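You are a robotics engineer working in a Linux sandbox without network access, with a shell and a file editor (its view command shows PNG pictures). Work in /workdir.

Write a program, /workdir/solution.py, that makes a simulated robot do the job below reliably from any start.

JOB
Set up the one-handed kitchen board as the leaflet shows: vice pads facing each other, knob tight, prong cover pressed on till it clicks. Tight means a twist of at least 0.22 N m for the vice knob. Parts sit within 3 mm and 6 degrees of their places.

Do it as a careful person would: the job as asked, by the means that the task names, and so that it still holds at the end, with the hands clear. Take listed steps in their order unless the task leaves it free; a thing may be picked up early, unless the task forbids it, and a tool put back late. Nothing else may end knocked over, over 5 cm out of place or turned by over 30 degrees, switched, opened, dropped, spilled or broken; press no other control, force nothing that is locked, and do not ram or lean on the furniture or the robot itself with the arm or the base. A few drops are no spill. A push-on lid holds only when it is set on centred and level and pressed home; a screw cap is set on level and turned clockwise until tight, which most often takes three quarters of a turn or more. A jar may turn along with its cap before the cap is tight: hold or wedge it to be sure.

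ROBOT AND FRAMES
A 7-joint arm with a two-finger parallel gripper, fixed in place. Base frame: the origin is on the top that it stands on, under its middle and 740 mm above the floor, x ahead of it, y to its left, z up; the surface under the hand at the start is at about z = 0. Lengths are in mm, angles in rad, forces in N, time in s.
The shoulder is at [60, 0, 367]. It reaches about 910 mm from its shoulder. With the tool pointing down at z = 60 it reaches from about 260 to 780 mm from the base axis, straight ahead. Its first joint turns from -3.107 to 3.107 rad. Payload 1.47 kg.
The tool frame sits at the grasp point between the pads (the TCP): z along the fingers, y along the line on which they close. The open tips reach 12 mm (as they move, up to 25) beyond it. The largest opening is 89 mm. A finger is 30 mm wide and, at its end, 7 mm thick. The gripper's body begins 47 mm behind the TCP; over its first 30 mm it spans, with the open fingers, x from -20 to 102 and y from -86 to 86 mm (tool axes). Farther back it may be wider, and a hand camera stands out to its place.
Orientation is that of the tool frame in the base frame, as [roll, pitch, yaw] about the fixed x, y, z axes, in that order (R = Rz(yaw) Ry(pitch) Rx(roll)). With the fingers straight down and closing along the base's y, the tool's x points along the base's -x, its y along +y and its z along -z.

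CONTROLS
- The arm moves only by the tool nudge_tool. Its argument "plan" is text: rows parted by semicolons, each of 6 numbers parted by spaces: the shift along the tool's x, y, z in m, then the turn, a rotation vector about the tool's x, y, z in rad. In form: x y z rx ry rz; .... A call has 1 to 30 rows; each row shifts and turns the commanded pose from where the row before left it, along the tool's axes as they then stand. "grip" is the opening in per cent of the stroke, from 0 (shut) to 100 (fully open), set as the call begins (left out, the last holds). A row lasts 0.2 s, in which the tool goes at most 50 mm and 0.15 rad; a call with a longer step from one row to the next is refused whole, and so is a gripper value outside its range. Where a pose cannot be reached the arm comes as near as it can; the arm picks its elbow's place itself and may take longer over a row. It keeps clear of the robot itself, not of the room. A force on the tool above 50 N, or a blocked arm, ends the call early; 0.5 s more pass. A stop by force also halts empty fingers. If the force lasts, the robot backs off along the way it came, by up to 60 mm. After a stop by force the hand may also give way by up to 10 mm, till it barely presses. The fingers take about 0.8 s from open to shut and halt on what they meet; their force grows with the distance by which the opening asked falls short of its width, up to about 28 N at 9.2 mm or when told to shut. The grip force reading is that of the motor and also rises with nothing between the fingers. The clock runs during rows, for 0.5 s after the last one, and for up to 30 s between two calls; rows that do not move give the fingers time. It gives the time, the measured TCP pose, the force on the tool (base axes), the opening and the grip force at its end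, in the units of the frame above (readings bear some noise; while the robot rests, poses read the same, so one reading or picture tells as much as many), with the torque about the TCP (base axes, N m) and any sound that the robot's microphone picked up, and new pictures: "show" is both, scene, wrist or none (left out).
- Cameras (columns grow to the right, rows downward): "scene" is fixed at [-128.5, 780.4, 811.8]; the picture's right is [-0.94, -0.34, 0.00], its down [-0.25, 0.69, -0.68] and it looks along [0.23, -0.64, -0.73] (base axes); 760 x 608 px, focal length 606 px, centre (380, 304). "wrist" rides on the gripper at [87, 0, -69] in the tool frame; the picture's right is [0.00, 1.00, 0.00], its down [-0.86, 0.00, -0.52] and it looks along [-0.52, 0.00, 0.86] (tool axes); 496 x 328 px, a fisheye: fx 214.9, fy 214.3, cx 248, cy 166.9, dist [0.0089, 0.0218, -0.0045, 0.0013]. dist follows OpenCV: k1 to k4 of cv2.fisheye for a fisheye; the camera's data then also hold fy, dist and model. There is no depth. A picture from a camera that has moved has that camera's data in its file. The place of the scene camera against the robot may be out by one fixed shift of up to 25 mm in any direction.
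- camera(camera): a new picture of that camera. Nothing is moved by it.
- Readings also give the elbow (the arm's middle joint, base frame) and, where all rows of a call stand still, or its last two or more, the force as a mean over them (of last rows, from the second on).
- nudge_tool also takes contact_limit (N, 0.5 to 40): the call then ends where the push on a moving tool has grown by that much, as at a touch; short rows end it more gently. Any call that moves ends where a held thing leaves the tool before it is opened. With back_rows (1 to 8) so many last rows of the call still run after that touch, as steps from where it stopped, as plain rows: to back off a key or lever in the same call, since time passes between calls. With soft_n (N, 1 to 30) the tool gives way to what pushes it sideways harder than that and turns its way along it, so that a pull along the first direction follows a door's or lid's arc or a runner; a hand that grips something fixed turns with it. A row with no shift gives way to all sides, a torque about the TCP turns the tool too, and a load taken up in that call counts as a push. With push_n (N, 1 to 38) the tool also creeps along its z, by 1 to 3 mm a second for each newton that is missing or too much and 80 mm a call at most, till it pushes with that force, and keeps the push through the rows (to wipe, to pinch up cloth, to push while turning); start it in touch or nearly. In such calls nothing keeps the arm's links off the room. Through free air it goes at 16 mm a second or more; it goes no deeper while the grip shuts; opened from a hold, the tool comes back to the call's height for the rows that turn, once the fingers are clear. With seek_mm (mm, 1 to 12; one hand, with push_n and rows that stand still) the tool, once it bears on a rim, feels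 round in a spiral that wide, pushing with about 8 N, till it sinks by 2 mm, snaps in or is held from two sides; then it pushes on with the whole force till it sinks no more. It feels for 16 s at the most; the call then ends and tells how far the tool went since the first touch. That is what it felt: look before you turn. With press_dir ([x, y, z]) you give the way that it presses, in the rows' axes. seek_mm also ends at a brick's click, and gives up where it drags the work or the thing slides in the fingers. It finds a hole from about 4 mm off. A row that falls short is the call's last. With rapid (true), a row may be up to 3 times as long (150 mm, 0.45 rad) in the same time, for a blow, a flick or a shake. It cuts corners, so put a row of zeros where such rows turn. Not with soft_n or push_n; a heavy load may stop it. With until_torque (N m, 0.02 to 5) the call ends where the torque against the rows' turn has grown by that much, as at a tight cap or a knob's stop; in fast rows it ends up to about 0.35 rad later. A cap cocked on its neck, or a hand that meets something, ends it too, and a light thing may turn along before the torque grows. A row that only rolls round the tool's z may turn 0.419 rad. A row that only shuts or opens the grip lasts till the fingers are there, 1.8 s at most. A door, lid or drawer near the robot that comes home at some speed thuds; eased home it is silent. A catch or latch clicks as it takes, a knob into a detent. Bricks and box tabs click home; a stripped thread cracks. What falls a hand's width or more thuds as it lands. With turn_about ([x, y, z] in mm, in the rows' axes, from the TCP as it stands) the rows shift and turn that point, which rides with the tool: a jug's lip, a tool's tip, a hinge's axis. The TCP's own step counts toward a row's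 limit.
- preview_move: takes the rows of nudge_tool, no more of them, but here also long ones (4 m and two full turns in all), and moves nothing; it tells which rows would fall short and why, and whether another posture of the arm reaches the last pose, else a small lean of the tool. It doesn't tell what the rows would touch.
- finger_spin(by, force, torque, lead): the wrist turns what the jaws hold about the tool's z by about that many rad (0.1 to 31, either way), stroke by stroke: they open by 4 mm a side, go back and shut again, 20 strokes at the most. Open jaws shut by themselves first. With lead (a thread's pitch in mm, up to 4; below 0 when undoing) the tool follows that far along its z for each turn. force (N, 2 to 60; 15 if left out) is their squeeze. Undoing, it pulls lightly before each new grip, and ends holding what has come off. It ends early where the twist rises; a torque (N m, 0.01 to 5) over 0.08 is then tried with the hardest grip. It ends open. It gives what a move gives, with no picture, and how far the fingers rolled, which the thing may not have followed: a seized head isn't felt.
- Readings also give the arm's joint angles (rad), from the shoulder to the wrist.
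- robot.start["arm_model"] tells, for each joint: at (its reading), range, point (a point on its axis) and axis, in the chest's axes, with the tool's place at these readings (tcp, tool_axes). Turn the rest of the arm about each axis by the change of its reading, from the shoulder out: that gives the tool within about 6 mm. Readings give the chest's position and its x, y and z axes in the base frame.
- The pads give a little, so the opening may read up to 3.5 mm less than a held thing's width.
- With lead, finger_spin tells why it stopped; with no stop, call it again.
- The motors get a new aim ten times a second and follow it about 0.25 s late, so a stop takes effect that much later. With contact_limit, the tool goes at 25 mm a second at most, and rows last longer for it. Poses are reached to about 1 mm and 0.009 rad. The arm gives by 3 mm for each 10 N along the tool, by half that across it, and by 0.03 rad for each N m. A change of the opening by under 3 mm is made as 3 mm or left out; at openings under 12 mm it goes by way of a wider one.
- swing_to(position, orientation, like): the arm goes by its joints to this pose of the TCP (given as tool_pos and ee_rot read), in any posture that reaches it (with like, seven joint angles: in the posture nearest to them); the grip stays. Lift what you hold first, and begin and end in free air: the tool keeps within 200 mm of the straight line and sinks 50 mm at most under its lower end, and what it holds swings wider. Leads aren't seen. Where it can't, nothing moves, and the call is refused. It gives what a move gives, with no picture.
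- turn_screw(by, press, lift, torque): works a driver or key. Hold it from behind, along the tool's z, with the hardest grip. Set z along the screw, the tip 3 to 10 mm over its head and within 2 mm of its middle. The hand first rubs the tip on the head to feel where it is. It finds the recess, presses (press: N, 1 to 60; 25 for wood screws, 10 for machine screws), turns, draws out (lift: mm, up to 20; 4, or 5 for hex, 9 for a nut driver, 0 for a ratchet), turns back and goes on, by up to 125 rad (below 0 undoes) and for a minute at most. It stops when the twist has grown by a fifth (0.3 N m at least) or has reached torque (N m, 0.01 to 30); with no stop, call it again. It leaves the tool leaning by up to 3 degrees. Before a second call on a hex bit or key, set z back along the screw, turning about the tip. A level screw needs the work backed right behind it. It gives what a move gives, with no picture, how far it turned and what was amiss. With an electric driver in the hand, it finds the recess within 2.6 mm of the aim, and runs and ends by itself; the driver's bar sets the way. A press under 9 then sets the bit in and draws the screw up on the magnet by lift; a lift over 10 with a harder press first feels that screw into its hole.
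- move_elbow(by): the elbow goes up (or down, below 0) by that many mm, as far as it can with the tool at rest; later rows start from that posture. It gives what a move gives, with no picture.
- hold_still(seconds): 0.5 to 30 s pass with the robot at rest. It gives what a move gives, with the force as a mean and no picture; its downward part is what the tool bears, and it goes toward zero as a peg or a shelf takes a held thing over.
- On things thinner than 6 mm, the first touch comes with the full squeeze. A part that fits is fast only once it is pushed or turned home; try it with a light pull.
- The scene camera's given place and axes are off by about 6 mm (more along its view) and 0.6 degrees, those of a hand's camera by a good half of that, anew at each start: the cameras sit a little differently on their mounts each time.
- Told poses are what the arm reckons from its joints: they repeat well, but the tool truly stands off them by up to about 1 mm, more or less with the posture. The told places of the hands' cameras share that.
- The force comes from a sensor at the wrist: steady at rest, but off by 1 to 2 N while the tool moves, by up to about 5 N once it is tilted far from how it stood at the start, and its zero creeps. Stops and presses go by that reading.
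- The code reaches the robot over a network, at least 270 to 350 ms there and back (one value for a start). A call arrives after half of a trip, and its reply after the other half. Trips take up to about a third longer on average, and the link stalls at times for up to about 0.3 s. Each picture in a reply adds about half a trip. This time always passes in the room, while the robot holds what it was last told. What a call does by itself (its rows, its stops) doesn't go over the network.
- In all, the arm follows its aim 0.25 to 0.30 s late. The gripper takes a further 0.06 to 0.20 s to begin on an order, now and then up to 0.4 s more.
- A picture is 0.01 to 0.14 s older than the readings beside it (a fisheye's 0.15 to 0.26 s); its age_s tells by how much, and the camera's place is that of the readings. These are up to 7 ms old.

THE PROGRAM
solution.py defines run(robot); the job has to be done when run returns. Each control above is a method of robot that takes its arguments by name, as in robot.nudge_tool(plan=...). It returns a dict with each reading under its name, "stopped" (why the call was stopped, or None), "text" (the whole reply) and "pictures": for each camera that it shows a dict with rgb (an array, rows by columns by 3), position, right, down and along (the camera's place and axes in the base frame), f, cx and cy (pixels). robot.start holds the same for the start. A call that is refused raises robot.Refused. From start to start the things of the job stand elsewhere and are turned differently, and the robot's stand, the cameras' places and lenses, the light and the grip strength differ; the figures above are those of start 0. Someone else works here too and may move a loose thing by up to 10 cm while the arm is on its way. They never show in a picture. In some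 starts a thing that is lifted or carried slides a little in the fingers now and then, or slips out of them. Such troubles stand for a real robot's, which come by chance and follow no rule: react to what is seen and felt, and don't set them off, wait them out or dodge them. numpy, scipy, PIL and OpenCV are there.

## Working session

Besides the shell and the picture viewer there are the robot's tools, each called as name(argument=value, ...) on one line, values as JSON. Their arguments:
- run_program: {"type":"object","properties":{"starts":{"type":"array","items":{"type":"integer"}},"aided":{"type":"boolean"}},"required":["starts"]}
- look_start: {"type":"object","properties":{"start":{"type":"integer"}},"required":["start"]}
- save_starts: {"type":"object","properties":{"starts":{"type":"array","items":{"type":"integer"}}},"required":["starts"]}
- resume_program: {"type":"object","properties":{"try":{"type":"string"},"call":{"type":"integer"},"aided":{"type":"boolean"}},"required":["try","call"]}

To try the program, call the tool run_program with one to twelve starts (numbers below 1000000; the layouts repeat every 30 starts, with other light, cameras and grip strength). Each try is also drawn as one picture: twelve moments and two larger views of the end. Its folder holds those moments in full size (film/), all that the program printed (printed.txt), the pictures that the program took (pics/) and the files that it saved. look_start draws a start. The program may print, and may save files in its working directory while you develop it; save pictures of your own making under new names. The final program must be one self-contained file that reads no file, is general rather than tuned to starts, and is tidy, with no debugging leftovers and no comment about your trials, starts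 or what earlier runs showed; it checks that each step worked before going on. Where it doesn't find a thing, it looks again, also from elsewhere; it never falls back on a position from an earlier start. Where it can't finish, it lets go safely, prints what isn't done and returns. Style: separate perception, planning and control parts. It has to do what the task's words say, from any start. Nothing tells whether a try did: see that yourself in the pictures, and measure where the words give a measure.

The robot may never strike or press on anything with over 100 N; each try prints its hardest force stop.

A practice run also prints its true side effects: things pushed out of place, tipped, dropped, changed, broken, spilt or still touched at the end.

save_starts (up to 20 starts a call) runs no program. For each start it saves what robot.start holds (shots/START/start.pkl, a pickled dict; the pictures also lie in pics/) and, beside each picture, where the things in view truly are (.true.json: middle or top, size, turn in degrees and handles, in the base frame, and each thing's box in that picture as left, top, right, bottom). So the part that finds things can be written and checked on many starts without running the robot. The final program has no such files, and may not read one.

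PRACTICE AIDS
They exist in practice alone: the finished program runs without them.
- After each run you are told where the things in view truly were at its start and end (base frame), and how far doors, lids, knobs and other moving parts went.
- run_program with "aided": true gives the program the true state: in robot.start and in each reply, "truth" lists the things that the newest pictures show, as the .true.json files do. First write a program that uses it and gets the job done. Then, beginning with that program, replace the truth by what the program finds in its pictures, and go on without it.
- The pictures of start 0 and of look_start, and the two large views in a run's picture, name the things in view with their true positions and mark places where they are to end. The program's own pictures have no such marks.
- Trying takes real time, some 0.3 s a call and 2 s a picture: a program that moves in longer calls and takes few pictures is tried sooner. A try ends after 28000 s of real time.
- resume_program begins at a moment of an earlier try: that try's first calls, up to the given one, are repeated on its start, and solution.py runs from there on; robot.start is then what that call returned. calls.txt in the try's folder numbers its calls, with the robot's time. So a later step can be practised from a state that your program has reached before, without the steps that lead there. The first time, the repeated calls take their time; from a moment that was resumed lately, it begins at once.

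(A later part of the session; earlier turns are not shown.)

```bash
cd /workdir && cat src/i_worker* src/j_job*
```

```text
# =============================================================================
# Control: looking, travelling and handling
# =============================================================================

class Worker:
    """Looks at things, takes them up and lets them go, and keeps the known world up to date."""

    def __init__(self, robot):
        self.arm, self.world = Arm(robot), World()
        self.planner = Planner(self.world)
        self.held, self.width, self.in_hand = None, 0.0, np.eye(4)
        self.down, self.unsure = UP, False

    # ---- travelling

    @property
    def cloud(self):
        hand = hand_cloud(round(self.arm.opening))
        return hand if self.held is None else np.concatenate([hand, carry(self.in_hand, self.held.kind.cloud)])

    @property
    def obstacles(self):
        return [UNKNOWN_ROOM] if self.world.board is None else self.world.solids()

    def rise(self):
        hover = hover_pose(self.arm.pose, self.cloud, self.obstacles)
        if hover[2, 3] > self.arm.pose[2, 3] + 4 and carry(self.arm.pose, self.cloud)[:, 2].min() < HOVER + 40:
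            self.arm.line(hover, 8)
            self.feel_load()

    def travel(self, q):
        self.rise()
        for margin in (22, 12):
            path = plan_path(self.arm.joints, q, self.cloud, self.obstacles + [LAYER], margin)
            if path is not None:
                break
        else:
            path = route_over(self.arm.joints, q, self.cloud, self.obstacles + [LAYER])
        if path is None:
            raise Setback('there is no clear path')
        for corner in path:
            for posture in between(self.arm.joints, corner, Arm.SWING_STEP):
                arrived = self.arm.swing(posture)
                self.feel_load()
                if not arrived:
                    raise Setback('the arm did not get where it was sent')

    def fly_over(self, tool, posture):
        """Travel to above a tool pose, in a posture from which the arm can go straight down to it."""
        hover = hover_pose(tool, self.cloud, self.obstacles)
        q, cost = best_postures(hover[None], self.obstacles, posture)
        if np.isfinite(cost[0]):
            self.travel(q[0])
            if self.arm.reaches(tool):
                return
            log('   preview:', self.arm.preview(tool), self.arm.joints, posture)  #D
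        self.planner.vetoes.append(tool)
        raise OutOfReach('the arm cannot go down there')

    def descend(self, tool):
        """Go down to a pose through what should be free air."""
        self.arm.settle(shifted(tool, (self.arm.pose[2, 3] - tool[2, 3]) * UP), 1.5)
        if not self.arm.line(tool, 3.0, contact_limit=8) and self.arm.pose[2, 3] > tool[2, 3] + 2:
            raise Setback('something is in the way')
        self.arm.settle(tool)

    # ---- looking

    def view(self):
        picture = self.arm.picture()
        view = View(picture, self.arm.pose, self.arm.opening, self.world.calibration)
        if self.held is not None:
            view.load = placed(self.held.kind.solids, view.tool @ self.in_hand)
        return view

    def views_from(self, postures):
        views = []
        for q in postures:
            try:
                self.travel(q)
            except Setback:
                log('   view skipped')  #D
                continue
            views.append(self.view())
        return views

    def look_at(self, place, count, distance=190, without=(), views=()):
        """The given views and some more of a place, from other sides."""
        taken = [unit(place - view.eye) for view in views]
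        return list(views) + self.views_from(viewpoints(place, distance, count, self.arm.joints, self.cloud, self.obstacles,
                                                        self.world.occluders(without), taken))

    def follow_board(self, views):
        """Make sure of the board's place; where it is no longer there, search for it from higher up."""
        if views and self.world.track_board(views, views[-1].load):
            return
        views = self.look_at(self.world.board[:3, 3], 3, 330)
        if not views or not (self.world.track_board(views) or self.world.find_board(views)):
            raise Setback('the board is not in sight')
        self.world.find_leaflet(views)
        raise Setback('the board has moved')

    # ---- taking up and letting go

    def feel_load(self):
        """Notice when the fingers have shut on nothing."""
        if self.held is not None and (self.arm.opening < self.width - 5.5 or self.arm.said('left the tool')):
            log('LOST', self.held.kind.name, self.arm.opening, self.arm.pose[:3, 3])  #D
            self.held = None
            self.world.last_lost = self.arm.pose[:3, 3] * (1, 1, 0)
            raise Setback('the part slipped out')

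    def see_load(self, view):
        """Refit the held part's pose in the hand; True where it has slid."""
        self.feel_load()
        before = self.in_hand
        self.in_hand, agreement = self.world.fit_held(self.held.kind, before, view, self.down)
        self.down, slid = -view.tool[2, :3], not np.allclose(self.in_hand, before, atol=1e-3)
        log('   in hand a%.2f' % agreement, offset(self.in_hand, before) if slid else '')  #D
        if agreement < 0:
            raise Setback('the part sits badly in the fingers')
        self.unsure |= slid
        return slid

    def take_hold(self, thing, plan, views):
        """Make sure from above that a part still lies where it was seen, and close the fingers on it."""
        kind, thing.pose = thing.kind, plan.poses[0]
        self.fly_over(thing.pose @ plan.hold, plan.postures[0])
        view = self.view()
        fresh = self.world.judge(kind, thing.pose, FLAT * (0.05, 0.05, 1, 1, 1, 0.05), None, [view], [thing])
        log('   pre-grasp q%.2f a%.2f' % (fresh.quality, fresh.agreement), offset(fresh.pose, thing.pose))  #D
        if fresh.belief < 0.6 * thing.belief or np.linalg.norm(fresh.middle - thing.middle) > 2.5:
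            raise Setback('the part is no longer where it was')
        thing.pose = self.world.judge(kind, thing.pose, FLAT, None, views + [view], [thing]).pose
        self.descend(thing.pose @ plan.hold)
        before = self.arm.pose
        self.arm.grip(0)
        log('   gripped', self.arm.opening, self.arm.reply['gripper_force'], offset(self.arm.pose, thing.pose @ plan.hold), self.arm.force)  #D
        if not plan.width - 5 < self.arm.opening < plan.width + 2:
            raise Setback('the fingers did not close on the part')
        self.world.things.remove(thing)
        self.held, self.width, self.in_hand = thing, plan.width, squared(inverse(before) @ thing.pose, plan.hold)
        self.down, self.unsure = -before[2, :3], False

    def let_go(self):
        thing, self.held = self.held, None
        thing.pose = self.arm.pose @ self.in_hand
        self.world.things.append(thing)
        self.arm.grip(self.width + PLAY)
        self.rise()
        return thing

    def touch_down(self, tool, force, beyond=0.0):
        """Sink slowly towards a pose until the hand presses with a force.

        Gives how far above the pose it ends, and whether something clicked.
        """
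        unloaded = self.arm.force
        self.arm.line(shifted(tool, -(beyond + force / Arm.STIFFNESS) * UP), 0.9, contact_limit=force)
        above, clicked = self.arm.pose[2, 3] - tool[2, 3], self.arm.said('snap', 'click')
        log('   touch', offset(self.arm.pose, tool), self.arm.force - unloaded, self.arm.said('snap', 'click'))  #D
        self.arm.ease(unloaded)
        return above, clicked

    @property
    def grip(self):
        return Grip(self.width, inverse(self.in_hand)[None], np.zeros(1))

    def lay_down(self, plan=None):
        """Set the held part on the free table, as planned or else as it is held."""
        for _ in range(3):
            plan = plan or self.planner.putting_away(self.held, self.grip)
            if plan is None:
                break
            self.fly_over(plan.poses[-1] @ inverse(self.in_hand), plan.postures[-1])
            if self.see_load(self.view()):
                plan = None
                continue
            tool = plan.poses[-1] @ inverse(self.in_hand)
            self.descend(shifted(tool, 5 * UP))
            self.touch_down(tool, 3.5, beyond=3)
            self.let_go()
            return
        raise Setback('the part cannot be laid down as it is held')

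    def free_hand(self):
        """After a setback: get clear, and set down whatever the hand holds."""
        for plan_it in (True, True, False):
            try:
                if self.held is None and self.arm.pose[2, 3] < HOVER and self.arm.opening < self.width + 3:
                    self.arm.grip(self.arm.opening + PLAY)
                self.rise()
                if self.held is not None and plan_it:
                    self.lay_down()
                elif self.held is not None:
                    self.drop_gently()
                return
            except Setback as setback:
                log('   free_hand:', setback)  #D
                continue

    def drop_gently(self):
        """Lower a part whose pose in the hand is unsure onto a free spot until it touches, and open."""
        spots = self.planner.free_spots(self.held)
        tools = frame(spots[:, None] + (0, 0, 40), about(UP, spread(PI, PI / 4)) @ POINTING_DOWN).reshape(-1, 4, 4)
        q, cost = best_postures(tools, self.obstacles)
        cost -= 0.1 * clearance(self.obstacles + STAND, carry(tools, hand_cloud(FULL_OPENING))).min(-1, initial=60)
        if len(tools):
            self.fly_over(tools[cost.argmin()], q[cost.argmin()])
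        self.arm.line(shifted(self.arm.pose, (tip_depth(self.width) + 3 - self.arm.pose[2, 3]) * UP), 1.5, contact_limit=4)
        self.let_go()


# =============================================================================
# Control: the job
# =============================================================================

class Job(Worker):
    """Surveys the table and works through the leaflet's steps."""

    ATTEMPTS = 9

    def __init__(self, robot):
        super().__init__(robot)
        self.done, self.troubles = {}, {}
        self.board_origin = None

    # ---- finding things

    def survey(self):
        """Look all round, find the board, correct the camera on it, and find everything else."""
        arm, world = self.arm, self.world
        arm.line(shifted(arm.pose, max(0, 380 - arm.pose[2, 3]) * UP), 40)
        views = []
        for radius, height in ((480, 520), (380, 560), (560, 500)):
            views += self.views_from(survey_postures(radius, height, arm.pose[1, 3] > 0))
            if views and world.find_board(views):
                break
        else:
            raise Setback('the board was not found')
        world.balance_colours(views)
        world.find_leaflet(views)
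        close = self.views_from(calibration_postures(world.board, self.cloud, self.obstacles))
        board, quality = calibrate(world.board, close + nearest_views(views, world.board[:3, 3], 4), [])
        log('calibrated', len(close), quality, board[:3, 3], offset(world.calibration.mount, np.eye(4)))  #D
        world.set_board(board)
        self.board_origin = board[:3, 3]
        world.detect(views + close)
        if world.missing():
            self.search(world.missing())

    def search(self, kinds):
        """Look over the table bit by bit, from where a part was last lost outwards, until the kinds are found."""
        world = self.world
        places = list(carry(world.board, np.array([(x, y, -10.0) for x in (-440, -220, 0, 220, 440) for y in (-170, 140)])))
        places = [place for place in places if clearance(STAND, place + 70 * UP) > 0]
        origin = self.arm.pose[:3, 3] if world.last_lost is None else world.last_lost
        places = [origin * (1, 1, 0)] + sorted(places, key=lambda place: np.linalg.norm(place - origin))
        world.last_lost = None
        self.arm.grip(FULL_OPENING)
        for place in places:
            if not set(kinds) & set(world.missing()):
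                return
            log('search', place.round(), [k.name for k in world.missing()])  #D
            views = self.look_at(place, 2, 300)
            if views:
                world.review(views)

    def locate(self, kind):
        """A loose part of a kind, freshly measured from close by, and the views of it."""
        world = self.world
        for _ in range(5):
            if not world.loose(kind):
                self.search([kind])
            if not world.loose(kind):
                break
            thing = max(world.loose(kind), key=self.planner.elbow_room)
            place = thing.middle
            self.arm.grip(FULL_OPENING)
            views = self.look_at(place, 3, without=[thing])
            if not views:
                raise Setback('the %s cannot be seen from close by' % kind.name)
            known = list(world.things)
            world.review(views, thing)
            for found in world.loose(kind):
                if found not in known and np.linalg.norm(found.middle - place) < 30:
                    return found, views
            if not world.loose(kind):
                world.last_lost = place
        raise Setback('the %s was not found' % kind.name)

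    # ---- single actions

    def make_room(self, index):
        """Slide the board out, with the shut fingers in its pocket, where the robot's stand overhangs its holes."""
        world, arm = self.world, self.arm
        in_pocket = frame((*POCKET, tip_depth(0) - 8), about(UP, [0, PI]) @ POINTING_DOWN)
        for _ in range(3):
            shift = min(self.planner.shove(index), 44 - 0.9 * np.linalg.norm(world.board[:3, 3] - self.board_origin))
            if shift < 5:
                return
            arm.grip(0)
            q, cost = best_postures(world.board @ in_pocket, self.obstacles)
            self.fly_over(world.board @ in_pocket[cost.argmin()], q[cost.argmin()])
            self.follow_board([self.view()])
            self.descend(world.board @ in_pocket[cost.argmin()])
            start, way = arm.pose, world.board[:3, 1]
            arm.line(shifted(start, (shift + POCKET_PLAY) * way), 2.0, contact_limit=28)
            log('   shoved', arm.pose[:3, 3] - start[:3, 3], arm.force)  #D
            world.set_board(shoved(world.board, max(0.0, (arm.pose - start)[:3, 3] @ way - POCKET_PLAY)))
            arm.line(shifted(arm.pose, -POCKET_PLAY * way))
            self.follow_board(self.look_at(world.board[:3, 3], 1, 260))

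    def plan(self, thing, step):
        for _ in range(8):
            plan, direct = self.planner.transfer(thing, step)
            if plan is None:
                break
            self.arm.grip(plan.width + PLAY)
            barred = [pose @ plan.hold for pose in plan.poses if not self.arm.could_reach(pose @ plan.hold)]
            log('plan', direct, show(plan), *['BARRED %s %s' % (b[:3, 3].round(), self.arm.preview(b)) for b in barred])  #D
            if not barred:
                return plan, direct
            self.planner.vetoes += barred
        raise Setback('no way was found to take the %s' % thing.kind.name)

    def line_up(self, step):
        """Bring the held part to just above its seat.

        Gives the tool's pose at which the part is to be let go, and how far above that it may first meet something.
        """
        world = self.world
        for _ in range(8):
            plan = self.planner.fitting(step, self.grip)
            if plan is None:
                break
            goal = inverse(world.board) @ plan.poses[0]
            drop = step.entry - (goal[2, 3] - step.seat[2, 3])
            try:
                self.fly_over(plan.poses[0] @ inverse(self.in_hand), plan.postures[0])
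            except OutOfReach:
                continue
            for close in (False, True):
                view = self.view()
                slid = self.see_load(view)
                self.follow_board([view])
                if slid or np.linalg.norm((world.board @ goal - plan.poses[0])[:3, 3]) > 4:
                    break
                tool = world.board @ goal @ inverse(self.in_hand)
                if close:
                    self.arm.settle(shifted(tool, (drop + 3) * UP), 0.2)
                    return tool, drop
                self.descend(shifted(tool, (drop + 5) * UP))
        raise Setback('the part cannot be fitted as it is held')

    def insert(self, step):
        """Set the held part into its seat and push it home; a knob is only set onto its stud. True at a click."""
        arm = self.arm
        for attempt in range(4):
            tool, drop = self.line_up(step)
            log('   lined up', offset(arm.pose, tool))  #D
            allowed = drop - 1.2 if step.kind is KNOB else min(0.4 * drop, 5)
            beyond = -step.push / Arm.STIFFNESS if drop < step.entry - 1 else 3
            above, clicked = self.touch_down(tool, step.push, beyond)
            if above > allowed and attempt:
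                unloaded = arm.force
                arm.run([Arm.STILL] * 4, push_n=min(step.push, 12), seek_mm=4, press_dir=(-arm.pose[2, :3]).tolist())
                above = arm.pose[2, 3] - tool[2, 3]
                log('   seek', above, arm.reply['text'][-300:].replace('\n', ' '))  #D
                arm.ease(unloaded)
            self.feel_load()
            if above < allowed:
                return clicked
            if self.unsure and abs(above - drop) < 6:
                # A picture leaves open how far along the line of sight the part has slid; the touch tells.
                sight = unit(self.in_hand[:3, 3] - CAMERA_IN_TOOL)
                self.in_hand = shifted(self.in_hand, sight * (above - drop) / max(-tool[2, :3] @ sight, 0.5))
                self.unsure = False
            arm.line(shifted(arm.pose, (drop + 6 - above) * UP), 3)
            self.feel_load()
        raise Setback('the part does not go in')

    def tighten(self, unloaded, end):
        """Turn on in small steps, at most to an angle of the last joint; gives the largest twist borne at rest."""
        twist = self.arm.moment[2] - unloaded
        for _ in range(12):
            if twist > TIGHT + 0.12 or self.arm.joints[6] > end:
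                break
            self.arm.roll(0.03)
            twist = max(twist, self.arm.moment[2] - unloaded)
            log('   stroke on', round(self.arm.moment[2] - unloaded, 3), self.arm.joints[6])  #D
        return twist

    def screw_down(self, step):
        """Turn the held knob clockwise, stroke by stroke; True once it has borne more than the twist asked for."""
        arm, world = self.arm, self.world
        origin, zero, unloaded = arm.pose, arm.joints[6], arm.moment[2]
        travel = origin[2, 3] - (world.board @ step.seat @ inverse(self.in_hand))[2, 3]
        back, forward = roll_range(arm.joints, working_cloud(self.width)[0], world.solids(slab=False))
        log('   rolls', back, forward, arm.joints, arm.moment)  #D
        turned = 0.0
        for _ in range(int(60 / (forward - back)) + 2 if forward - back > 0.5 else 0):
            start = arm.joints[6]
            stopped = not arm.roll(zero + forward - start, 0.1, THREAD_PITCH, until_torque=TIGHT + 0.03)
            twist = self.tighten(unloaded, zero + forward) if stopped else 0.0
            turned += arm.joints[6] - start
            log('   stroke', round(turned, 1), round(twist, 3), arm.force, arm.pose[:3, 3] - origin[:3, 3], round(travel, 1))  #D
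            if twist > TIGHT + (0.12 if arm.joints[6] > zero + forward else 0.05):
                return True
            arm.grip(self.width + PLAY)
            arm.roll(zero + back - arm.joints[6])
            depth = min(THREAD_PITCH * turned / (2 * PI), travel)
            arm.settle(origin @ frame((0, 0, depth), about(UP, back)), 0.3)
            unloaded = arm.moment[2]
            arm.grip(0)
            self.feel_load()
        return False

    def press_home(self, thing, step):
        """Press on a part's top with the shut fingers."""
        plan = choose_hold(presses(thing.kind), [self.planner.where_it_lies(thing)])
        if plan is None:
            raise Setback('the top of the %s is out of reach' % thing.kind.name)
        tool = plan.poses[0] @ plan.hold
        self.arm.grip(0)
        self.fly_over(tool, plan.postures[0])
        self.descend(tool)
        self.touch_down(tool, step.push + 8, 6 + thing.pose[2, 3] - (self.world.board @ step.seat)[2, 3])
        self.rise()

    def inspect(self, thing, step, views):
        """Whether the views show a part in its seat; the known world takes over what they show."""
        self.follow_board(views)
        seen, miss = self.world.misfit(thing, step, views)
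        log('inspect', thing.kind.name, 'q%.2f a%.2f' % (seen.quality, seen.agreement), miss)  #D
        there = seen.belief > 0.9 and np.linalg.norm(miss[:2]) < 2.4
        home = there and miss[2] < 1.5 and np.linalg.norm(miss[3:]) < 0.07
        thing.pose, thing.seat = seen.pose, inverse(self.world.board) @ seen.pose if home else None
        return there, home

    # ---- the steps

    def fetch(self, index):
        """Take up a step's part so that it can be fitted; False where it only got as far as a stopover."""
        step = STEPS[index]
        thing, views = self.locate(step.kind)
        if step.kind is KNOB and np.linalg.norm((thing.pose - self.world.board @ step.seat)[:2, 3]) < 3:
            # A knob that sits on its stud is screwed on from there.
            plan = choose_hold(grips(KNOB), [self.planner.where_it_lies(thing, step.lean)])
            if plan is not None:
                self.arm.grip(plan.width + PLAY)
                self.take_hold(thing, plan, views)
                return True
        plan, direct = self.plan(thing, step)
        self.take_hold(thing, plan, views)
        self.rise()
        if not direct:
            self.lay_down(plan)
        return direct

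    def attempt(self, index):
        """One go at a step; gives the part if it ends in its seat."""
        step = STEPS[index]
        if step.kind in GUARDS:
            self.make_room(index)
        if not self.fetch(index):
            return None
        on_stud = step.kind is KNOB and (self.arm.pose @ self.in_hand)[2, 3] < BOARD_TOP + STUD_HEIGHT + 1
        clicked = not on_stud and self.insert(step)
        fast = self.screw_down(step) if step.kind is KNOB else clicked or step.kind is not COVER
        thing = self.let_go()
        for last in (False, True):
            there, home = self.inspect(thing, step, self.look_at(thing.middle, 1, without=[thing], views=[self.view()]))
            if home and fast:
                return thing
            if last or not there or step.kind in (KNOB, SLIDING_JAW, HOLDER):
                thing.seat = None
                return None
            self.press_home(thing, step)
            fast = True

    def perform(self, index):
        log('==== step', STEPS[index].kind.name)  #D
        for _ in range(self.ATTEMPTS):
            try:
                thing = self.attempt(index)
            except (Setback, self.arm.robot.Refused) as setback:
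                log('SETBACK', setback)  #D
                self.troubles[index] = str(setback)
                self.free_hand()
                continue
            if thing is not None:
                self.done[index] = thing
                return

    def check(self):
        """Look over the finished board; a step whose part has left its seat counts as not done."""
        world = self.world
        self.arm.grip(FULL_OPENING)
        views = [view for end in carry(world.board, np.outer((-90, 90), EX)) for view in self.look_at(end, 2, 230)]
        for index, thing in list(self.done.items()):
            step, near = STEPS[index], nearest_views(views, thing.middle, 3, world.occluders([thing]))
            if step.under is None and not (near and self.inspect(thing, step, near)[1]):
                if not self.inspect(thing, step, self.look_at(thing.middle, 3, without=[thing]))[1]:
                    del self.done[index]

    def work(self):
        self.survey()
        for _ in range(2):
            for index, step in enumerate(STEPS):
                fitted = [thing.kind for thing in self.done.values()]
                if index not in self.done and step.needs in fitted + [None] and step.under not in fitted:
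                    self.perform(index)
            log('==== check')  #D
            self.check()
            if len(self.done) == len(STEPS):
                return

    def finish(self):
        """Leave the hand empty and clear of the board, and tell how things stand."""
        self.free_hand()
        self.arm.line(shifted(self.arm.pose, max(0, 220 - self.arm.pose[2, 3]) * UP))
        for index, step in enumerate(STEPS):
            if index not in self.done:
                print('Not done: %s (%s).' % (step.kind.name, self.troubles.get(index, 'it is not in its place')))
        if len(self.done) == len(STEPS):
            print('The board is set up.')


def run(robot):
    job = Job(robot)
    watch(job)  #D
    try:
        job.work()
    except (Setback, robot.Refused) as trouble:
        print('Stopped: %s.' % trouble)
    job.finish()
```

```bash
cd /workdir && cat src/d_vision*
```

```text
# =============================================================================
# Perception: pictures, and fitting models to them
# =============================================================================

# Middle and half width of the hue in degrees, and the least saturation.
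HUES = {'red': (-2, 14, 0.33), 'orange': (23, 10, 0.57), 'yellow': (45, 9, 0.53), 'green': (130, 40, 0.2),
        'blue': (218, 22, 0.42), 'wood': (33, 9, 0.27)}
# Weights on red, green and blue that give nothing for grey and most for the colour.
CHROMA = {'red': (1, -0.8, -0.2), 'orange': (1, -0.5, -0.5), 'yellow': (0.5, 0.5, -1), 'green': (-0.6, 1, -0.4),
          'blue': (-0.8, -0.2, 1), 'wood': (0.7, 0.3, -1)}
# Greys from dark to light; None is whatever lies behind.
GREYS = ['black', 'hole', 'sheen', None, 'white']


def ramp(value, middle, width):
    return np.clip((value - middle) / width, -1, 1)


def sample(image, pixels):
    """Image values at pixel positions (..., 2); nothing outside the image."""
    flat = pixels.reshape(-1, 2).astype(np.float32)
    padded = np.zeros((-(-max(len(flat), 1) // 1024) * 1024, 2), np.float32)
    padded[:len(flat)] = flat
    values = cv2.remap(image, padded.reshape(-1, 1024, 2), None, cv2.INTER_LINEAR)
    return values.reshape(-1, *image.shape[2:])[:len(flat)].reshape(pixels.shape[:-1] + image.shape[2:])


class Calibration:
    """What the hand camera differs by from its told data."""

    def __init__(self):
        self.nominal, self.mount = None, np.eye(4)
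        self.gains = np.ones(3, np.float32)
        self.glare = 0.0


class View:
    """One picture of the hand camera."""

    def __init__(self, picture, tool, opening, calibration):
        self.data, self.calibration = picture, calibration
        axes = Rotation.from_matrix(np.stack([picture[k] for k in ('right', 'down', 'along')], 1)).as_matrix()
        if calibration.nominal is None:
            calibration.nominal = inverse(tool) @ frame(picture['position'], axes)
        # The camera's axes are told more finely than the tool's; the arm is steered by the tool's position.
        self.tool = frame(tool[:3, 3], axes @ calibration.nominal[:3, :3].T)
        self.hand = placed(hand_solids(opening) + [box((-20, 25), (-70, 70), (-80, -44))], self.tool)
        self.opening, self.load = opening, []
        self.angles = np.linspace(0, 1.5, 300)
        self.develop()

    def develop(self):
        self.rgb = self.data['rgb'].astype(np.float32) / 255 * self.calibration.gains
        self.hue, self.saturation, self.value = cv2.split(cv2.cvtColor(self.rgb, cv2.COLOR_RGB2HSV))
        self.grey, self.chroma = self.rgb.mean(2), self.value * self.saturation
        self.tints = {}

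    @property
    def pose(self):
        return self.tool @ self.calibration.nominal @ self.calibration.mount

    @property
    def eye(self):
        return self.pose[:3, 3]

    def bend(self, angle):
        k, square = self.data['dist'], angle * angle
        return angle * (1 + square * (k[0] + square * (k[1] + square * (k[2] + square * k[3]))))

    def project(self, points):
        pose, d = self.pose, self.data
        p = (points - pose[:3, 3]) @ pose[:3, :3]
        radius = np.maximum(np.hypot(p[..., 0], p[..., 1]), 1e-9)
        scale = self.bend(np.minimum(np.arctan2(radius, p[..., 2]), 1.5)) / radius
        return p[..., :2] * scale[..., None] * (d['f'], d['fy']) + (d['cx'], d['cy'])

    def rays(self, pixels):
        d = self.data
        p = (pixels - (d['cx'], d['cy'])) / (d['f'], d['fy'])
        angle = np.interp(np.linalg.norm(p, axis=-1), self.bend(self.angles), self.angles)[..., None]
        return np.concatenate([unit(p) * np.sin(angle), np.cos(angle)], -1) @ self.pose[:3, :3].T

    def inside(self, pixels, margin=2):
        size = np.array(self.grey.shape[::-1])
        radius = np.linalg.norm(pixels - (self.data['cx'], self.data['cy']), axis=-1)
        return ((pixels > margin) & (pixels < size - 1 - margin)).all(-1) & (radius < size[0] / 2 - 4 - margin)

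    def sees(self, points, occluders=(), slack=1.5):
        """Which points are in the picture with nothing in front of them."""
        lines = points - self.eye
        solids = [s.grown(slack) for s in self.hand + STAND + list(occluders)]
        free = first_hit(solids, self.eye, unit(lines))[0] > np.linalg.norm(lines, axis=-1) - 3 * slack - 1
        return free & self.inside(self.project(points))

    def onto_level(self, pixels, height):
        rays = self.rays(pixels)
        return self.eye + rays * ((height - self.eye[2]) / np.minimum(rays[..., 2], -1e-3))[..., None]

    def scale(self, point):
        """Pixels for each mm at a point."""
        return self.data['f'] / np.linalg.norm(point - self.eye, axis=-1)

    def tint(self, colour):
        """For each pixel, from -1 to 1: how much it speaks for this hue. Deep shade says little."""
        if colour not in self.tints:
            middle, width, least = HUES[colour]
            tests = [ramp(-np.abs((self.hue - middle + 180) % 360 - 180), -width, 3),
                     ramp(self.saturation, least, 0.08), ramp(self.chroma, 0.05, 0.02)]
            if colour == 'wood':
                tests += [ramp(-self.saturation, -0.62, 0.06), ramp(self.chroma, 0.1, 0.03)]
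            self.tints[colour] = np.maximum(np.minimum.reduce(tests), -np.clip((self.value - 0.1) / 0.12, 0.05, 1))
        return self.tints[colour]

    def evidence(self, colour, region):
        """The same for any colour of a model; greys are judged against the plain ground in a region."""
        if colour in HUES:
            return self.tint(colour)
        if colour in ('white', 'dim'):
            light = self.rgb.min(2)
            white = ramp(light / np.percentile(light, 95), 0.62, 0.12)
            return white if colour == 'white' else -white
        if colour == 'hole':
            return np.full_like(self.grey, 0.5)
        plain = ramp(-self.chroma, -0.1, 0.03)
        ground = np.median(np.r_[self.value[region & (plain > 0)], 0.4])
        contrast = np.log((self.value + 0.03) / (ground + 0.03))
        if colour == 'steel':
            contrast = np.abs(contrast) if ground > 0.65 else contrast
            return np.minimum(np.clip(contrast / 0.15 - 0.7, -0.7, 1.5), plain + 0.5)
        return np.minimum(np.clip(-contrast / 0.3 - (0.4 if colour == 'sheen' else 0.9), -1, 0.7), plain)


class Matcher:
    """Scores poses of a shape by the colours that the views show where it would be."""

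    def __init__(self, shape, views, around, occluders, span=None):
        self.shape, self.sights = shape, []
        span = shape.radius + 45 if span is None else span
        for view in views:
            rows, columns = np.mgrid[0:view.grey.shape[0]:2, 0:view.grey.shape[1]:2]
            pixels = np.stack([columns, rows], -1) + 0.5
            reach = span * view.scale(around) * 1.4 + 3
            near = view.inside(pixels) & (np.linalg.norm(pixels - view.project(around), axis=-1) < reach)
            if not near.any():
                continue
            known = np.zeros(near.shape, np.float32)
            known[near] = view.sees(view.onto_level(pixels[near], around[2]), occluders)
            known = cv2.resize(known, view.grey.shape[::-1], interpolation=cv2.INTER_NEAREST)
            maps = [(shape.colours == c, (view.evidence(c, known > 0) * known).astype(np.float32))
                    for c in np.unique(shape.colours)]
            self.sights.append((view, known, maps))

    def project(self, poses):
        points = carry(poses, self.shape.points)
        middles = carry(poses, self.shape.centre[None])[:, 0]
        for view, known, maps in self.sights:
            towards = ((view.eye - middles)[:, None] @ poses[:, :3, :3])[:, 0]
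            areas = self.shape.shown[(towards @ Shape.DIRECTIONS.T).argmax(1)] * view.scale(middles)[:, None] ** 2
            yield view.project(points), areas, known, maps

    def scores(self, poses):
        """Pixels that agree with each pose, less those that do not."""
        total = np.zeros(len(poses))
        for pixels, areas, _, maps in self.project(poses):
            for patches, evidence in maps:
                total += (sample(evidence, pixels[:, patches]) * areas[:, patches]).sum(1)
        return total

    def agreement(self, pose):
        """The share, from -1 to 1, of the pixels in sight that agree with the pose, and their number."""
        seen = sum((sample(known, pixels) * areas).sum() for pixels, areas, known, _ in self.project(pose[None]))
        return self.scores(pose[None])[0] / max(seen, 1.0), seen

    def search(self, poses, scatter, rounds=5, keep=8, brood=10):
        """For each group of poses (g, n, 4, 4), the best pose and its score after random steps of a shrinking size."""
        rng, groups = np.random.default_rng(1), np.arange(len(poses))
        centre, back = frame(self.shape.centre), frame(-self.shape.centre)
        scores = self.scores(poses.reshape(-1, 4, 4)).reshape(len(poses), -1)
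        for k in range(rounds):
            best = groups[:, None], np.argsort(-scores, 1)[:, :keep]
            parents = np.repeat(poses[best], brood, 1)
            young = nudged(parents @ centre, rng.normal(size=parents.shape[:2] + (6,)) * scatter * 0.65 ** k) @ back
            poses = np.concatenate([poses[best], young], 1)
            scores = np.concatenate([scores[best], self.scores(young.reshape(-1, 4, 4)).reshape(len(poses), -1)], 1)
        return poses[groups, scores.argmax(1)], scores.max(1)


def edge_channel(colour, other):
    """Weights on red, green and blue that fall across the border from one colour to the other."""
    if colour in CHROMA and other != colour:
        return CHROMA[colour]
    if colour in GREYS and other in CHROMA:
        return -np.array(CHROMA[other])
    if colour in GREYS and other in GREYS and colour != other:
        return np.full(3, np.sign(GREYS.index(colour) - GREYS.index(other)) / 3)
    return np.zeros(3)


class Edges:
    """Points on the outlines of placed solids, and how far from them one view shows the outlines."""

    def __init__(self, solids, view, occluders, reach):
        solids = [s for s in solids if s.colour != 'air']
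        step = 3.0 / view.scale(solids[0].pose[:3, 3])
        lines = [s.edges(step * (3 if s.half.max() > 100 else 1), view.eye) for s in solids]
        points, tangents = (np.concatenate(column) for column in zip(*lines))
        owner = np.repeat(np.arange(len(solids)), [len(line[0]) for line in lines])
        rays = unit(points - view.eye)
        distance = np.linalg.norm(points - view.eye, axis=1)
        outward = unit(np.cross(rays, tangents))
        middles = np.array([s.pose[:3, 3] for s in solids])
        outward *= np.where(((points - middles[owner]) * outward).sum(1) < 0, -1, 1)[:, None]
        inner_depth, inner = first_hit(solids, view.eye, unit(points - 0.15 * outward - view.eye))
        scenery = solids + [s for s in occluders if s.colour == solids[0].colour]
        outer = first_hit(scenery, view.eye, unit(points + 0.3 * outward - view.eye))[1]
        colours = [s.colour for s in scenery] + [None]
        channels = np.array([[edge_channel(a.colour, b) for b in colours] for a in solids], float)[inner, outer]
        clear = view.sees(points, occluders, 0.3) & view.sees(points + outward / view.scale(points)[:, None], occluders, 0.3)
        keep = clear & (inner == owner) & channels.any(1) & (inner_depth > distance - 4)
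        for k, solid in enumerate(solids):
            local = np.abs(outward[owner == k] @ solid.pose[:3, :3])
            corner = np.hypot(local[:, 0], local[:, 1]) + local[:, 2] if solid.round else local.sum(1)
            points[owner == k] -= (solid.fillet * (corner - 1))[:, None] * outward[owner == k]
        self.points, outward, tangents = points[keep], outward[keep], tangents[keep]
        self.colours = np.array(colours, object)[owner[keep]]
        pixels = view.project(self.points)
        slopes = np.stack([view.project(self.points + 0.1 * axis) - pixels for axis in np.eye(3)], -1) / 0.1
        normals = unit((slopes @ tangents[..., None])[..., 0] @ np.array([[0, 1.0], [-1, 0]]))
        normals *= np.sign(((slopes @ outward[..., None])[..., 0] * normals).sum(1))[:, None]
        self.gradients = (normals[:, None] @ slopes)[:, 0]
        self.measure(view, pixels, normals, channels[keep], reach)

    def measure(self, view, pixels, normals, channels, reach):
        ticks = np.arange(-reach - 1.5, reach + 1.6, 0.5)
        profiles = sum(sample(view.rgb, pixels[:, None] + ticks[:, None] * normals[:, None]
                              + side * normals[:, None, ::-1] * (1, -1)) for side in (-0.7, 0, 0.7)) / 3
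        profiles = (profiles * channels[:, None]).sum(-1)
        fall = profiles[:, :-4] + profiles[:, 1:-3] - profiles[:, 3:-1] - profiles[:, 4:]
        ticks, rows = ticks[2:-2], np.arange(len(fall))
        peak = (fall[:, 1:-1] * np.exp(-0.5 * (ticks[1:-1] / (reach + 1)) ** 2)).argmax(1) + 1
        left, top, right = fall[rows, peak - 1], fall[rows, peak], fall[rows, peak + 1]
        self.misses = ticks[peak] + np.clip(0.25 * (left - right) / np.minimum(left - 2 * top + right, -1e-6), -0.5, 0.5)
        self.misses -= view.calibration.glare * ((self.colours == 'white') * 1.0 - (self.colours == 'hole'))
        self.weights = np.clip((top - 0.025) / 0.06, 0, 1) * (np.abs(self.misses) < reach + 0.25)

    def slopes(self, origin):
        """How the outlines move in the picture with a shift, and with a turn about the origin."""
        return np.hstack([self.gradients, np.cross(self.points - origin, self.gradients)])

    @property
    def close(self):
        return self.weights * (np.abs(self.misses) < 1.0)


def robust_step(slopes, misses, weights, prior, sigma, scale):
    """Least squares step that gives little heed to stray misses and is drawn towards the prior."""
    step = np.zeros(len(prior))
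    for k in range(6):
        w = weights / (1 + ((misses - slopes @ step) / (scale * (3 if k == 0 else 1))) ** 2)
        information = (slopes.T * w) @ slopes + np.diag(1 / sigma ** 2)
        step = np.linalg.solve(information, (slopes.T * w) @ misses + prior / sigma ** 2)
    return step


def fit_edges(solids, prior, sigma, views, occluders=(), reaches=(5, 3, 2, 1.5), axes=np.eye(3)):
    """The pose near the prior at which the solids' outlines lie on those in the views.

    sigma is the prior's spread along and about the given axes. Also gives the share of outline that fits.
    """
    pose, basis = prior, np.kron(np.eye(2), axes)
    for reach in reaches:
        edges = [Edges(placed(solids, pose), view, occluders, reach) for view in views]
        slopes = np.concatenate([e.slopes(pose[:3, 3]) for e in edges]) @ basis
        # Blur makes all outlines seem a little wider or narrower; a seventh unknown takes that up.
        step = robust_step(np.column_stack([slopes, np.ones(len(slopes))]), np.concatenate([e.misses for e in edges]),
                           np.concatenate([e.weights for e in edges]), np.r_[offset(prior, pose) @ basis, 0],
                           np.r_[sigma, 0.2], 0.25 + 0.15 * reach)
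        pose = nudged(pose, basis @ step[:6])
    return pose, sum(e.close.sum() for e in edges) / max(len(slopes), 25)


def fit_part(kind, pose, tight, loose, views, occluders, axes=np.eye(3)):
    """Fit a part within the tight spread, or within the loose one where that fits clearly better."""
    centred, prior = placed(kind.solids, frame(-kind.centre)), pose @ frame(kind.centre)
    pose, quality = fit_edges(centred, prior, tight, views, occluders, axes=axes)
    if loose is not None:
        free, free_quality = fit_edges(centred, prior, loose, views, occluders, (8, 5, 3, 2, 1.5), axes=axes)
        if free_quality > quality + 0.08:
            pose, quality = free, free_quality
    return pose @ frame(-kind.centre), quality


def calibrate(board, views, occluders):
    """Correct the camera's mount from views of the board all round; gives the board's pose."""
    calibration = views[0].calibration
    sigma = np.array([20, 20, 1.0, 0.003, 0.003, 0.1, 4, 4, 4, 0.01, 0.01, 0.01, 0.3])
    level = frame((*board[:2, 3], BOARD_TOP), board[:3, :3])
    for reach in (8, 6, 4, 2, 1.5, 1.5):
        edges = [Edges(placed(BOARD_MARKS, board), view, occluders, reach) for view in views]
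        slopes = np.concatenate([np.column_stack([
            e.slopes(board[:3, 3]), -e.slopes(view.eye) @ np.kron(np.eye(2), view.pose[:3, :3]),
            (e.colours == 'white') * 1.0 - (e.colours == 'hole')]) for e, view in zip(edges, views)])
        prior = np.r_[offset(level, board), offset(np.eye(4), calibration.mount), -calibration.glare]
        step = robust_step(slopes, np.concatenate([e.misses for e in edges]), np.concatenate([e.weights for e in edges]),
                           prior, sigma, 0.25 + 0.15 * reach)
        board = nudged(board, step[:6])
        calibration.mount = calibration.mount @ frame(step[6:9], rot(step[9:12]))
        calibration.glare += step[12]
    return board, sum(e.close.sum() for e in edges) / max(len(slopes), 25)
```

```bash
cd /workdir && cat src/e_world*
```

```text
# =============================================================================
# Perception: what lies where
# =============================================================================

# How far a pose may be off along and about x, y and z: on the table, in the hand's axes, and on the board.
FLAT = np.array([20, 20, 0.3, 0.002, 0.002, 0.3])
LOOSE = np.array([20, 20, 4, 0.1, 0.1, 0.3])
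HELD = np.array([0.1, 0.3, 0.1, 0.003, 0.002, 0.003])
SLID = np.array([0.3, 0.3, 2, 0.003, 0.018, 0.003])
SEATED = np.array([2, 2, 3, 0.03, 0.03, 0.03])


class Thing:
    """A part or a block. Once it is fitted, seat is its pose on the board."""

    def __init__(self, kind, pose, quality=0.0, agreement=0.0, pixels=0.0):
        self.kind, self.pose, self.seat = kind, pose, None
        self.quality, self.agreement, self.pixels = quality, agreement, pixels

    @property
    def solids(self):
        return placed(self.kind.solids, self.pose)

    @property
    def middle(self):
        return self.kind.middle(self.pose)

    @property
    def belief(self):
        return self.quality + self.agreement if self.pixels > 40 else 0.0

    @property
    def lowest(self):
        return self.pose[2, 3] - self.kind.reach(-self.pose[2, :3])


def nearest_views(views, point, count, occluders=()):
    """The views that show a point best."""
    around = point + np.array([(0, 0, 0), (15, 0, 0), (-15, 0, 0), (0, 15, 0), (0, -15, 0)])
    merit = np.array([view.sees(around, occluders).mean() * view.scale(point) for view in views])
    return [views[k] for k in np.argsort(-merit)[:count] if merit[k] > 0]


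def gather(places, radius):
    """Means of the groups of places that lie close together, the largest group first."""
    places, groups = np.array(places).reshape(-1, 3), []
    while len(places):
        near = np.linalg.norm(places[:, None] - places, axis=-1) < radius
        group = near[near.sum(1).argmax()]
        groups.append(places[group].mean(0))
        places = places[~group]
    return groups


class World:
    """The board, the leaflet and the loose things as they were last seen."""

    def __init__(self):
        self.calibration = Calibration()
        self.board = self.leaflet = self.last_lost = None
        self.things = []

    def of_kind(self, kind):
        return [thing for thing in self.things if thing.kind is kind]

    def loose(self, kind):
        return [thing for thing in self.of_kind(kind) if thing.seat is None]

    def missing(self):
        return [kind for kind, count in KIT.items() if len(self.of_kind(kind)) < count]

    def backdrop(self):
        leaflet = [] if self.leaflet is None else placed(LEAFLET_BODY, self.leaflet)
        return leaflet + [WALL.moved(self.board)]

    def solids(self, without=(), slab=True):
        """Everything that stands in the hand's way."""
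        things = [s for thing in self.things if thing not in without for s in thing.solids]
        return things + placed(BOARD_BODY[not slab:], self.board) + self.backdrop()

    def occluders(self, without=()):
        things = [s for thing in self.things if thing not in without for s in thing.solids if s.colour != 'air']
        return things + self.backdrop()

    def support(self, places):
        """The height of the table, board or block under places."""
        height = np.zeros(places.shape[:-1])
        blocks = [thing.solids[0] for thing in self.things if not thing.kind.grips]
        for solid in blocks + [BOARD_BODY[0].moved(self.board)]:
            over = solid.distance(places * (1, 1, 0) + solid.pose[2, 3] * UP) < 0
            height = np.where(over, solid.reach(UP), height)
        return height

    def in_work_area(self, places):
        return WORK_AREA.moved(self.board).distance(places) < 0

    def set_board(self, pose):
        self.board = pose
        for thing in self.things:
            if thing.seat is not None:
                thing.pose = pose @ thing.seat

    # ---- board and leaflet

    def find_board(self, views):
        """Search the views for a white rectangle of the board's size with the board's holes."""
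        rng = np.random.default_rng(2)
        centre = np.array([250, 0, BOARD_TOP])
        matcher = Matcher(BOARD_OUTLINE, views, centre, [], span=2000)
        n = 2500
        radius, bearing = rng.uniform(130, 650, n), rng.uniform(-2.2, 1.7, n)
        poses = frame(np.stack([60 + radius * np.cos(bearing), radius * np.sin(bearing), np.full(n, BOARD_TOP)], 1),
                      about(UP, rng.uniform(0, PI, n)))
        scores, best = matcher.scores(poses), (0.0, None)
        for _ in range(4):
            top = poses[scores.argmax()]
            group = np.linalg.norm(poses[:, :3, 3] - top[:3, 3], axis=1) < 110
            pose = matcher.search(poses[None, group], np.array([25, 25, 0, 0, 0, 0.2]), rounds=7)[0][0]
            scores[group] = -np.inf
            near = nearest_views(views, pose[:3, 3], 5)
            for turned in pose @ frame(axes=about(UP, [0, PI])) if near else ():
                fitted, quality = fit_edges(BOARD_MARKS, turned, FLAT, near, reaches=(8, 5, 3, 2))
                best = max(best, (quality, fitted), key=lambda entry: entry[0])
            if best[0] > 0.7:
                break
        if best[0] > 0.5:
            self.set_board(best[1])
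        return best[0] > 0.5

    def balance_colours(self, views):
        """Set the camera's colour gains so that the board is white."""
        spots = carry(self.board, np.array([(x, y, 0.0) for x in (-120, -50, 0, 90) for y in (-30, 10, 95)]))
        colours = np.concatenate([sample(v.rgb, v.project(spots[v.sees(spots)])) for v in views])
        white = np.median(colours / colours.mean(1, keepdims=True), 0)
        self.calibration.gains = (self.calibration.gains / white).astype(np.float32)
        for view in views:
            view.develop()

    def track_board(self, views, held=()):
        """Fit the board anew to close views; False where it is not found near its last place."""
        occluders = [s for s in self.occluders() + list(held) if s.colour != 'air']
        for reaches in ((4, 2, 1.5), (14, 10, 6, 3, 2, 1.5)):
            pose, quality = fit_edges(BOARD_MARKS, self.board, (5, 5, 0.3, 0.001, 0.001, 0.02), views, occluders, reaches)
            edges = [Edges(placed(BOARD_MARKS, pose), view, occluders, 2) for view in views]
            holes = np.concatenate([e.close[e.colours == 'hole'] for e in edges])
            log('board', round(quality, 2), len(holes), round(holes.sum() / max(len(holes), 1), 2), offset(pose, self.board))  #D
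            if quality > 0.55 and holes.sum() >= 0.45 * len(holes):
                self.set_board(pose)
                return True
        return False

    def find_leaflet(self, views):
        """Search behind the board for the leaflet's lower edge and sides."""
        rng = np.random.default_rng(3)
        guess = self.board @ frame((0, 150, -BOARD_TOP)) if self.leaflet is None else self.leaflet
        views = nearest_views(views, guess[:3, 3], 6)
        matcher = Matcher(LEAFLET_OUTLINE, views, guess[:3, 3], [BOARD_SLAB.moved(self.board)], span=450)
        steps = rng.uniform(-1, 1, (400, 3)) * (130, 60, 0.2)
        poses = guess @ frame(steps * (1, 1, 0), about(UP, steps[:, 2]))
        pose = matcher.search(poses[None], np.array([15, 15, 0, 0, 0, 0.04]), rounds=6)[0][0]
        found = matcher.agreement(pose)[0] > 0.3
        if found or self.leaflet is None:
            self.leaflet = pose if found else guess
        return found

    # ---- loose things

    def colour_spots(self, colour, views):
        """Places in the work area at which the views show blobs of a colour that no known thing explains."""
        known = [s.grown(4) for s in self.occluders() if s.colour in (colour, None)]
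        largest = max(kind.radius for kind in KIT if kind.colour == colour)
        places = []
        for view in views:
            _, _, stats, centroids = cv2.connectedComponentsWithStats((view.tint(colour) > 0).astype(np.uint8))
            pixels, areas = centroids[1:], stats[1:, cv2.CC_STAT_AREA]
            spots = view.onto_level(pixels, 20.0)
            spots = view.onto_level(pixels, 20.0 + self.support(spots))
            areas = areas / view.scale(spots) ** 2
            places += list(spots[(areas > largest ** 2 / 25) & (areas < 4 * largest ** 2) & self.in_work_area(spots)
                                 & view.sees(spots, known, 0.5)])
        return gather(places, 0.6 * largest)

    def dark_spots(self, views, count=3):
        """The places that look most like a dark round thing."""
        x, y = np.meshgrid(spread(WORK_AREA.half[0], 4), spread(WORK_AREA.half[1], 4))
        places = carry(self.board @ WORK_AREA.pose, np.stack([x.ravel(), y.ravel(), 0 * x.ravel()], 1))
        places[:, 2] = self.support(places) + 22
        known = self.occluders()
        places = places[clearance(known + STAND + placed(BOARD_MARKS[-1:], shifted(self.board, 22 * UP)), places, 20) > 12]
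        ring = about(UP, np.arange(12) * PI / 6)[:, :, 0]
        total, weight = np.zeros(len(places)), np.full(len(places), 0.1)
        for view in views:
            seen = np.nonzero(view.inside(view.project(places), 8) & (view.scale(places) > 0.27))[0]
            seen = seen[view.sees(places[seen], known, 6)]
            grey = np.log(view.value + 0.03)
            shades = [sample(grey, view.project(places[seen, None] + r * ring)) for r in (12, 15, 18, 26)]
            contrast = np.sort(np.minimum(shades[3] - np.minimum.reduce(shades[:3]), 0.4), 1)[:, 1:6].mean(1)
            dark = sample(view.value, view.project(places[seen])) < 0.5 * np.percentile(view.value, 97)
            total[seen] += np.where(dark, contrast, -0.2) * view.scale(places[seen]) ** 2
            weight[seen] += view.scale(places[seen]) ** 2
        merit, spots = total / weight, []
        while len(spots) < count and merit.max() > 0.02:
            spots.append(places[merit.argmax()])
            merit[np.linalg.norm(places - spots[-1], axis=1) < 35] = 0
        return spots

    def judge(self, kind, pose, tight, loose, views, without=()):
        """A thing fitted to the views from a pose, with the measures of how well it explains them."""
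        occluders = self.occluders(without) + [BOARD_SLAB.moved(self.board)]
        pose, quality = fit_part(kind, pose, tight, loose, views, occluders)
        return Thing(kind, pose, quality, *Matcher(kind, views, kind.middle(pose), occluders).agreement(pose))

    def identify(self, kinds, place, views, hint=None):
        """The thing, of one of the kinds and lying in any way, that best explains the views at a place."""
        occluders = self.occluders() + [BOARD_SLAB.moved(self.board)]
        views = nearest_views(views, place, 4, occluders)
        if not views:
            return Thing(kinds[0], frame(place))
        cross = np.array([(0, 0, 0), (1, 0, 0), (-1, 0, 0), (0, 1, 0), (0, -1, 0)])
        guesses = []
        for kind in kinds:
            size = 0.3 * max(kind.radius, 30)
            for height in np.unique(self.support(place + 12 * cross).round()) if kind.grips else [0.0]:
                matcher = Matcher(kind, views, np.r_[place[:2], height + 18], occluders)
                for rank, up in enumerate(kind.rests):
                    turning = not (kind.round and abs(up[2]) > 0.99)
                    headings = (np.arange(24) * PI / 12).reshape(4, 6, 1) if turning else np.zeros((1, 1, 1))
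                    poses = kind.resting(up, np.r_[place[:2], height] + size * cross, headings)
                    scatter = np.array([0.7 * size, 0.7 * size, 0, 0, 0, 0.15 * turning])
                    found = matcher.search(poses.reshape(len(headings), -1, 4, 4), scatter, rounds=4, keep=2)
                    guesses += [(score * 0.98 ** rank, rank, matcher, pose, scatter) for pose, score in zip(*found)]
        things = [] if hint is None else [self.judge(hint.kind, hint.pose, FLAT, LOOSE, views)]
        for thing in things:
            thing.quality -= 0.1
        for _, rank, matcher, pose, scatter in sorted(guesses, key=lambda guess: -guess[0])[:6]:
            kind, body = matcher.shape, matcher.shape.solids[0].pose
            pose = matcher.search(pose[None, None], scatter * 0.35, keep=2)[0][0]
            pose, quality = fit_part(kind, pose, FLAT, None if kind.round else LOOSE, views, occluders)
            twin = nudged(pose @ body, np.r_[0, 0, 0, PI * UP]) @ inverse(body)
            pose = max([pose, twin], key=lambda candidate: matcher.agreement(candidate)[0])
            things.append(Thing(kind, pose, quality - 0.03 * rank, *matcher.agreement(pose)))
        for thing in things:
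            gap = clearance(occluders + [TABLE], carry(thing.pose, thing.kind.cloud), 12).min()
            thing.quality -= 0.04 * np.clip(abs(gap) - 2.5, 0, 8)
        log('  ', *['%s up%s q%.2f a%.2f p%d |' % (t.kind.name[:7], t.pose[2, :3].round(1), t.quality, t.agreement, t.pixels) for t in things], level=1)  #D
        most = max(1.0, *(thing.agreement * thing.pixels for thing in things))
        return max(things, key=lambda thing: thing.quality + thing.agreement * thing.pixels / most)

    def admit(self, thing):
        """Take in a newly seen thing. Where the kit has no more of its kind, one of them has been moved here."""
        others = [s for other in self.things for s in other.solids if s.colour != 'air']
        if thing.belief < 0.85 or (clearance(others, carry(thing.pose, thing.kind.points), 2) < 0).mean() > 0.15:
            return
        if thing.kind not in self.missing():
            if thing.belief < 1.45 or thing.pixels < 500 or not self.loose(thing.kind):
                return
            self.things.remove(min(self.loose(thing.kind), key=lambda t: np.linalg.norm(t.middle - thing.middle)))
        self.things.append(thing)
        log('admit', thing.kind.name, thing.middle.round(1), thing.pose[2, :3].round(2), 'q%.2f a%.2f p%d' % (thing.quality, thing.agreement, thing.pixels))  #D

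    def detect(self, views):
        """Add the things that the views show and that no known thing explains."""
        for colour in dict.fromkeys(kind.colour for kind in KIT):
            kinds = [kind for kind in self.missing() if kind.colour == colour]
            if colour == 'black':
                spots = self.dark_spots(views) if kinds else []
            else:
                spots = self.colour_spots(colour, views)[:6 if kinds else 1]
            kinds = kinds or [kind for kind in KIT if kind.colour == colour and self.loose(kind)]
            found = [self.identify(kinds, spot, views) for spot in spots if kinds]
            for thing in sorted(found, key=lambda thing: -thing.belief):
                self.admit(thing)

    def review(self, views, doubted=None):
        """Refit the loose things that close views show, forget those that are gone, and add new ones.

        A doubted thing is identified from scratch.
        """
        for thing in [thing for thing in self.things if thing.seat is None and thing is not doubted]:
            points, occluders = carry(thing.pose, thing.kind.points[::5]), self.occluders([thing])
            seen = [v for v in views if v.scale(thing.middle) > 0.6 and v.sees(points, occluders).mean() > 0.7]
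            if seen:
                fresh = self.judge(thing.kind, thing.pose, FLAT, None, seen, [thing])
                if fresh.belief < 0.6:
                    log('forget', thing.kind.name, thing.middle.round(), 'q%.2f a%.2f p%d' % (fresh.quality, fresh.agreement, fresh.pixels))  #D
                    self.things.remove(thing)
                elif fresh.belief > 1.3 and len(seen) > 1:
                    thing.pose = fresh.pose
        if doubted is not None:
            self.things.remove(doubted)
            self.admit(self.identify([doubted.kind], doubted.middle, views, doubted))
        self.detect(views)

    def fit_held(self, kind, in_hand, view, down):
        """A held part's pose in the hand, and how well the view agrees with it.

        The pose stays as it was unless the view clearly shows a slide. A slide runs between the pads, mostly
        downwards; down is the direction that this had in the hand when the part was last seen.
        """
        start, closing, occluders = view.tool @ in_hand, view.tool[:3, 1], self.occluders()
        if kind is PEG:
            # The grip squashes its rubber sides, so only its ends tell where it is.
            occluders += [box((-60, 60), side * (view.opening / 2 - np.array([2, -2])), (-30, 90)).moved(view.tool)
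                          for side in (-1, 1)]
        downs = np.array([view.tool[:3, :3] @ down, -UP])
        downs = unit(downs - np.outer(downs @ closing, closing))
        along = unit(downs.sum(0))
        axes = np.stack([np.cross(closing, along), closing, along], 1)
        sigma = SLID + (0.3 * np.linalg.norm(downs[0] - downs[1]), 0, 0, 0, 0, 0)
        pose, least = start, fit_part(kind, start, HELD, None, [view], occluders, axes)[1] + 0.15
        log('      still q%.2f' % (least - 0.15), level=1)  #D
        for slide in (0, 5, 10) if least < 1 else ():
            other, quality = fit_part(kind, shifted(start, slide * along), sigma, None, [view], occluders, axes)
            log('      slid q%.2f' % quality, offset(other, start) @ np.kron(np.eye(2), axes), level=1)  #D
            if quality > least:
                pose, least = other, quality + 0.05
        if np.linalg.norm(carry(pose, kind.cloud) - carry(start, kind.cloud), axis=1).max() < 1.7:
            pose = start
        return inverse(view.tool) @ pose, Matcher(kind, [view], kind.middle(pose), [], 80).agreement(pose)[0]

    def misfit(self, thing, step, views):
        """The part as the views show it near a step's seat, and its shift and turn from there in the seat's axes."""
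        seat = self.board @ step.seat
        start = min(seat @ thing.kind.alike, key=lambda pose: np.linalg.norm(offset(pose, thing.pose)[3:]))
        seen = self.judge(thing.kind, start, SEATED, LOOSE * (1, 1, 3, 1, 1, 1), views, [thing])
        miss = offset(seen.pose, start) @ np.kron(np.eye(2), seat[:3, :3])
        miss[:3] = (seen.middle - thing.kind.middle(start)) @ seat[:3, :3]
        return seen, miss * (1, 1, 1, 1, 1, not thing.kind.round)
```

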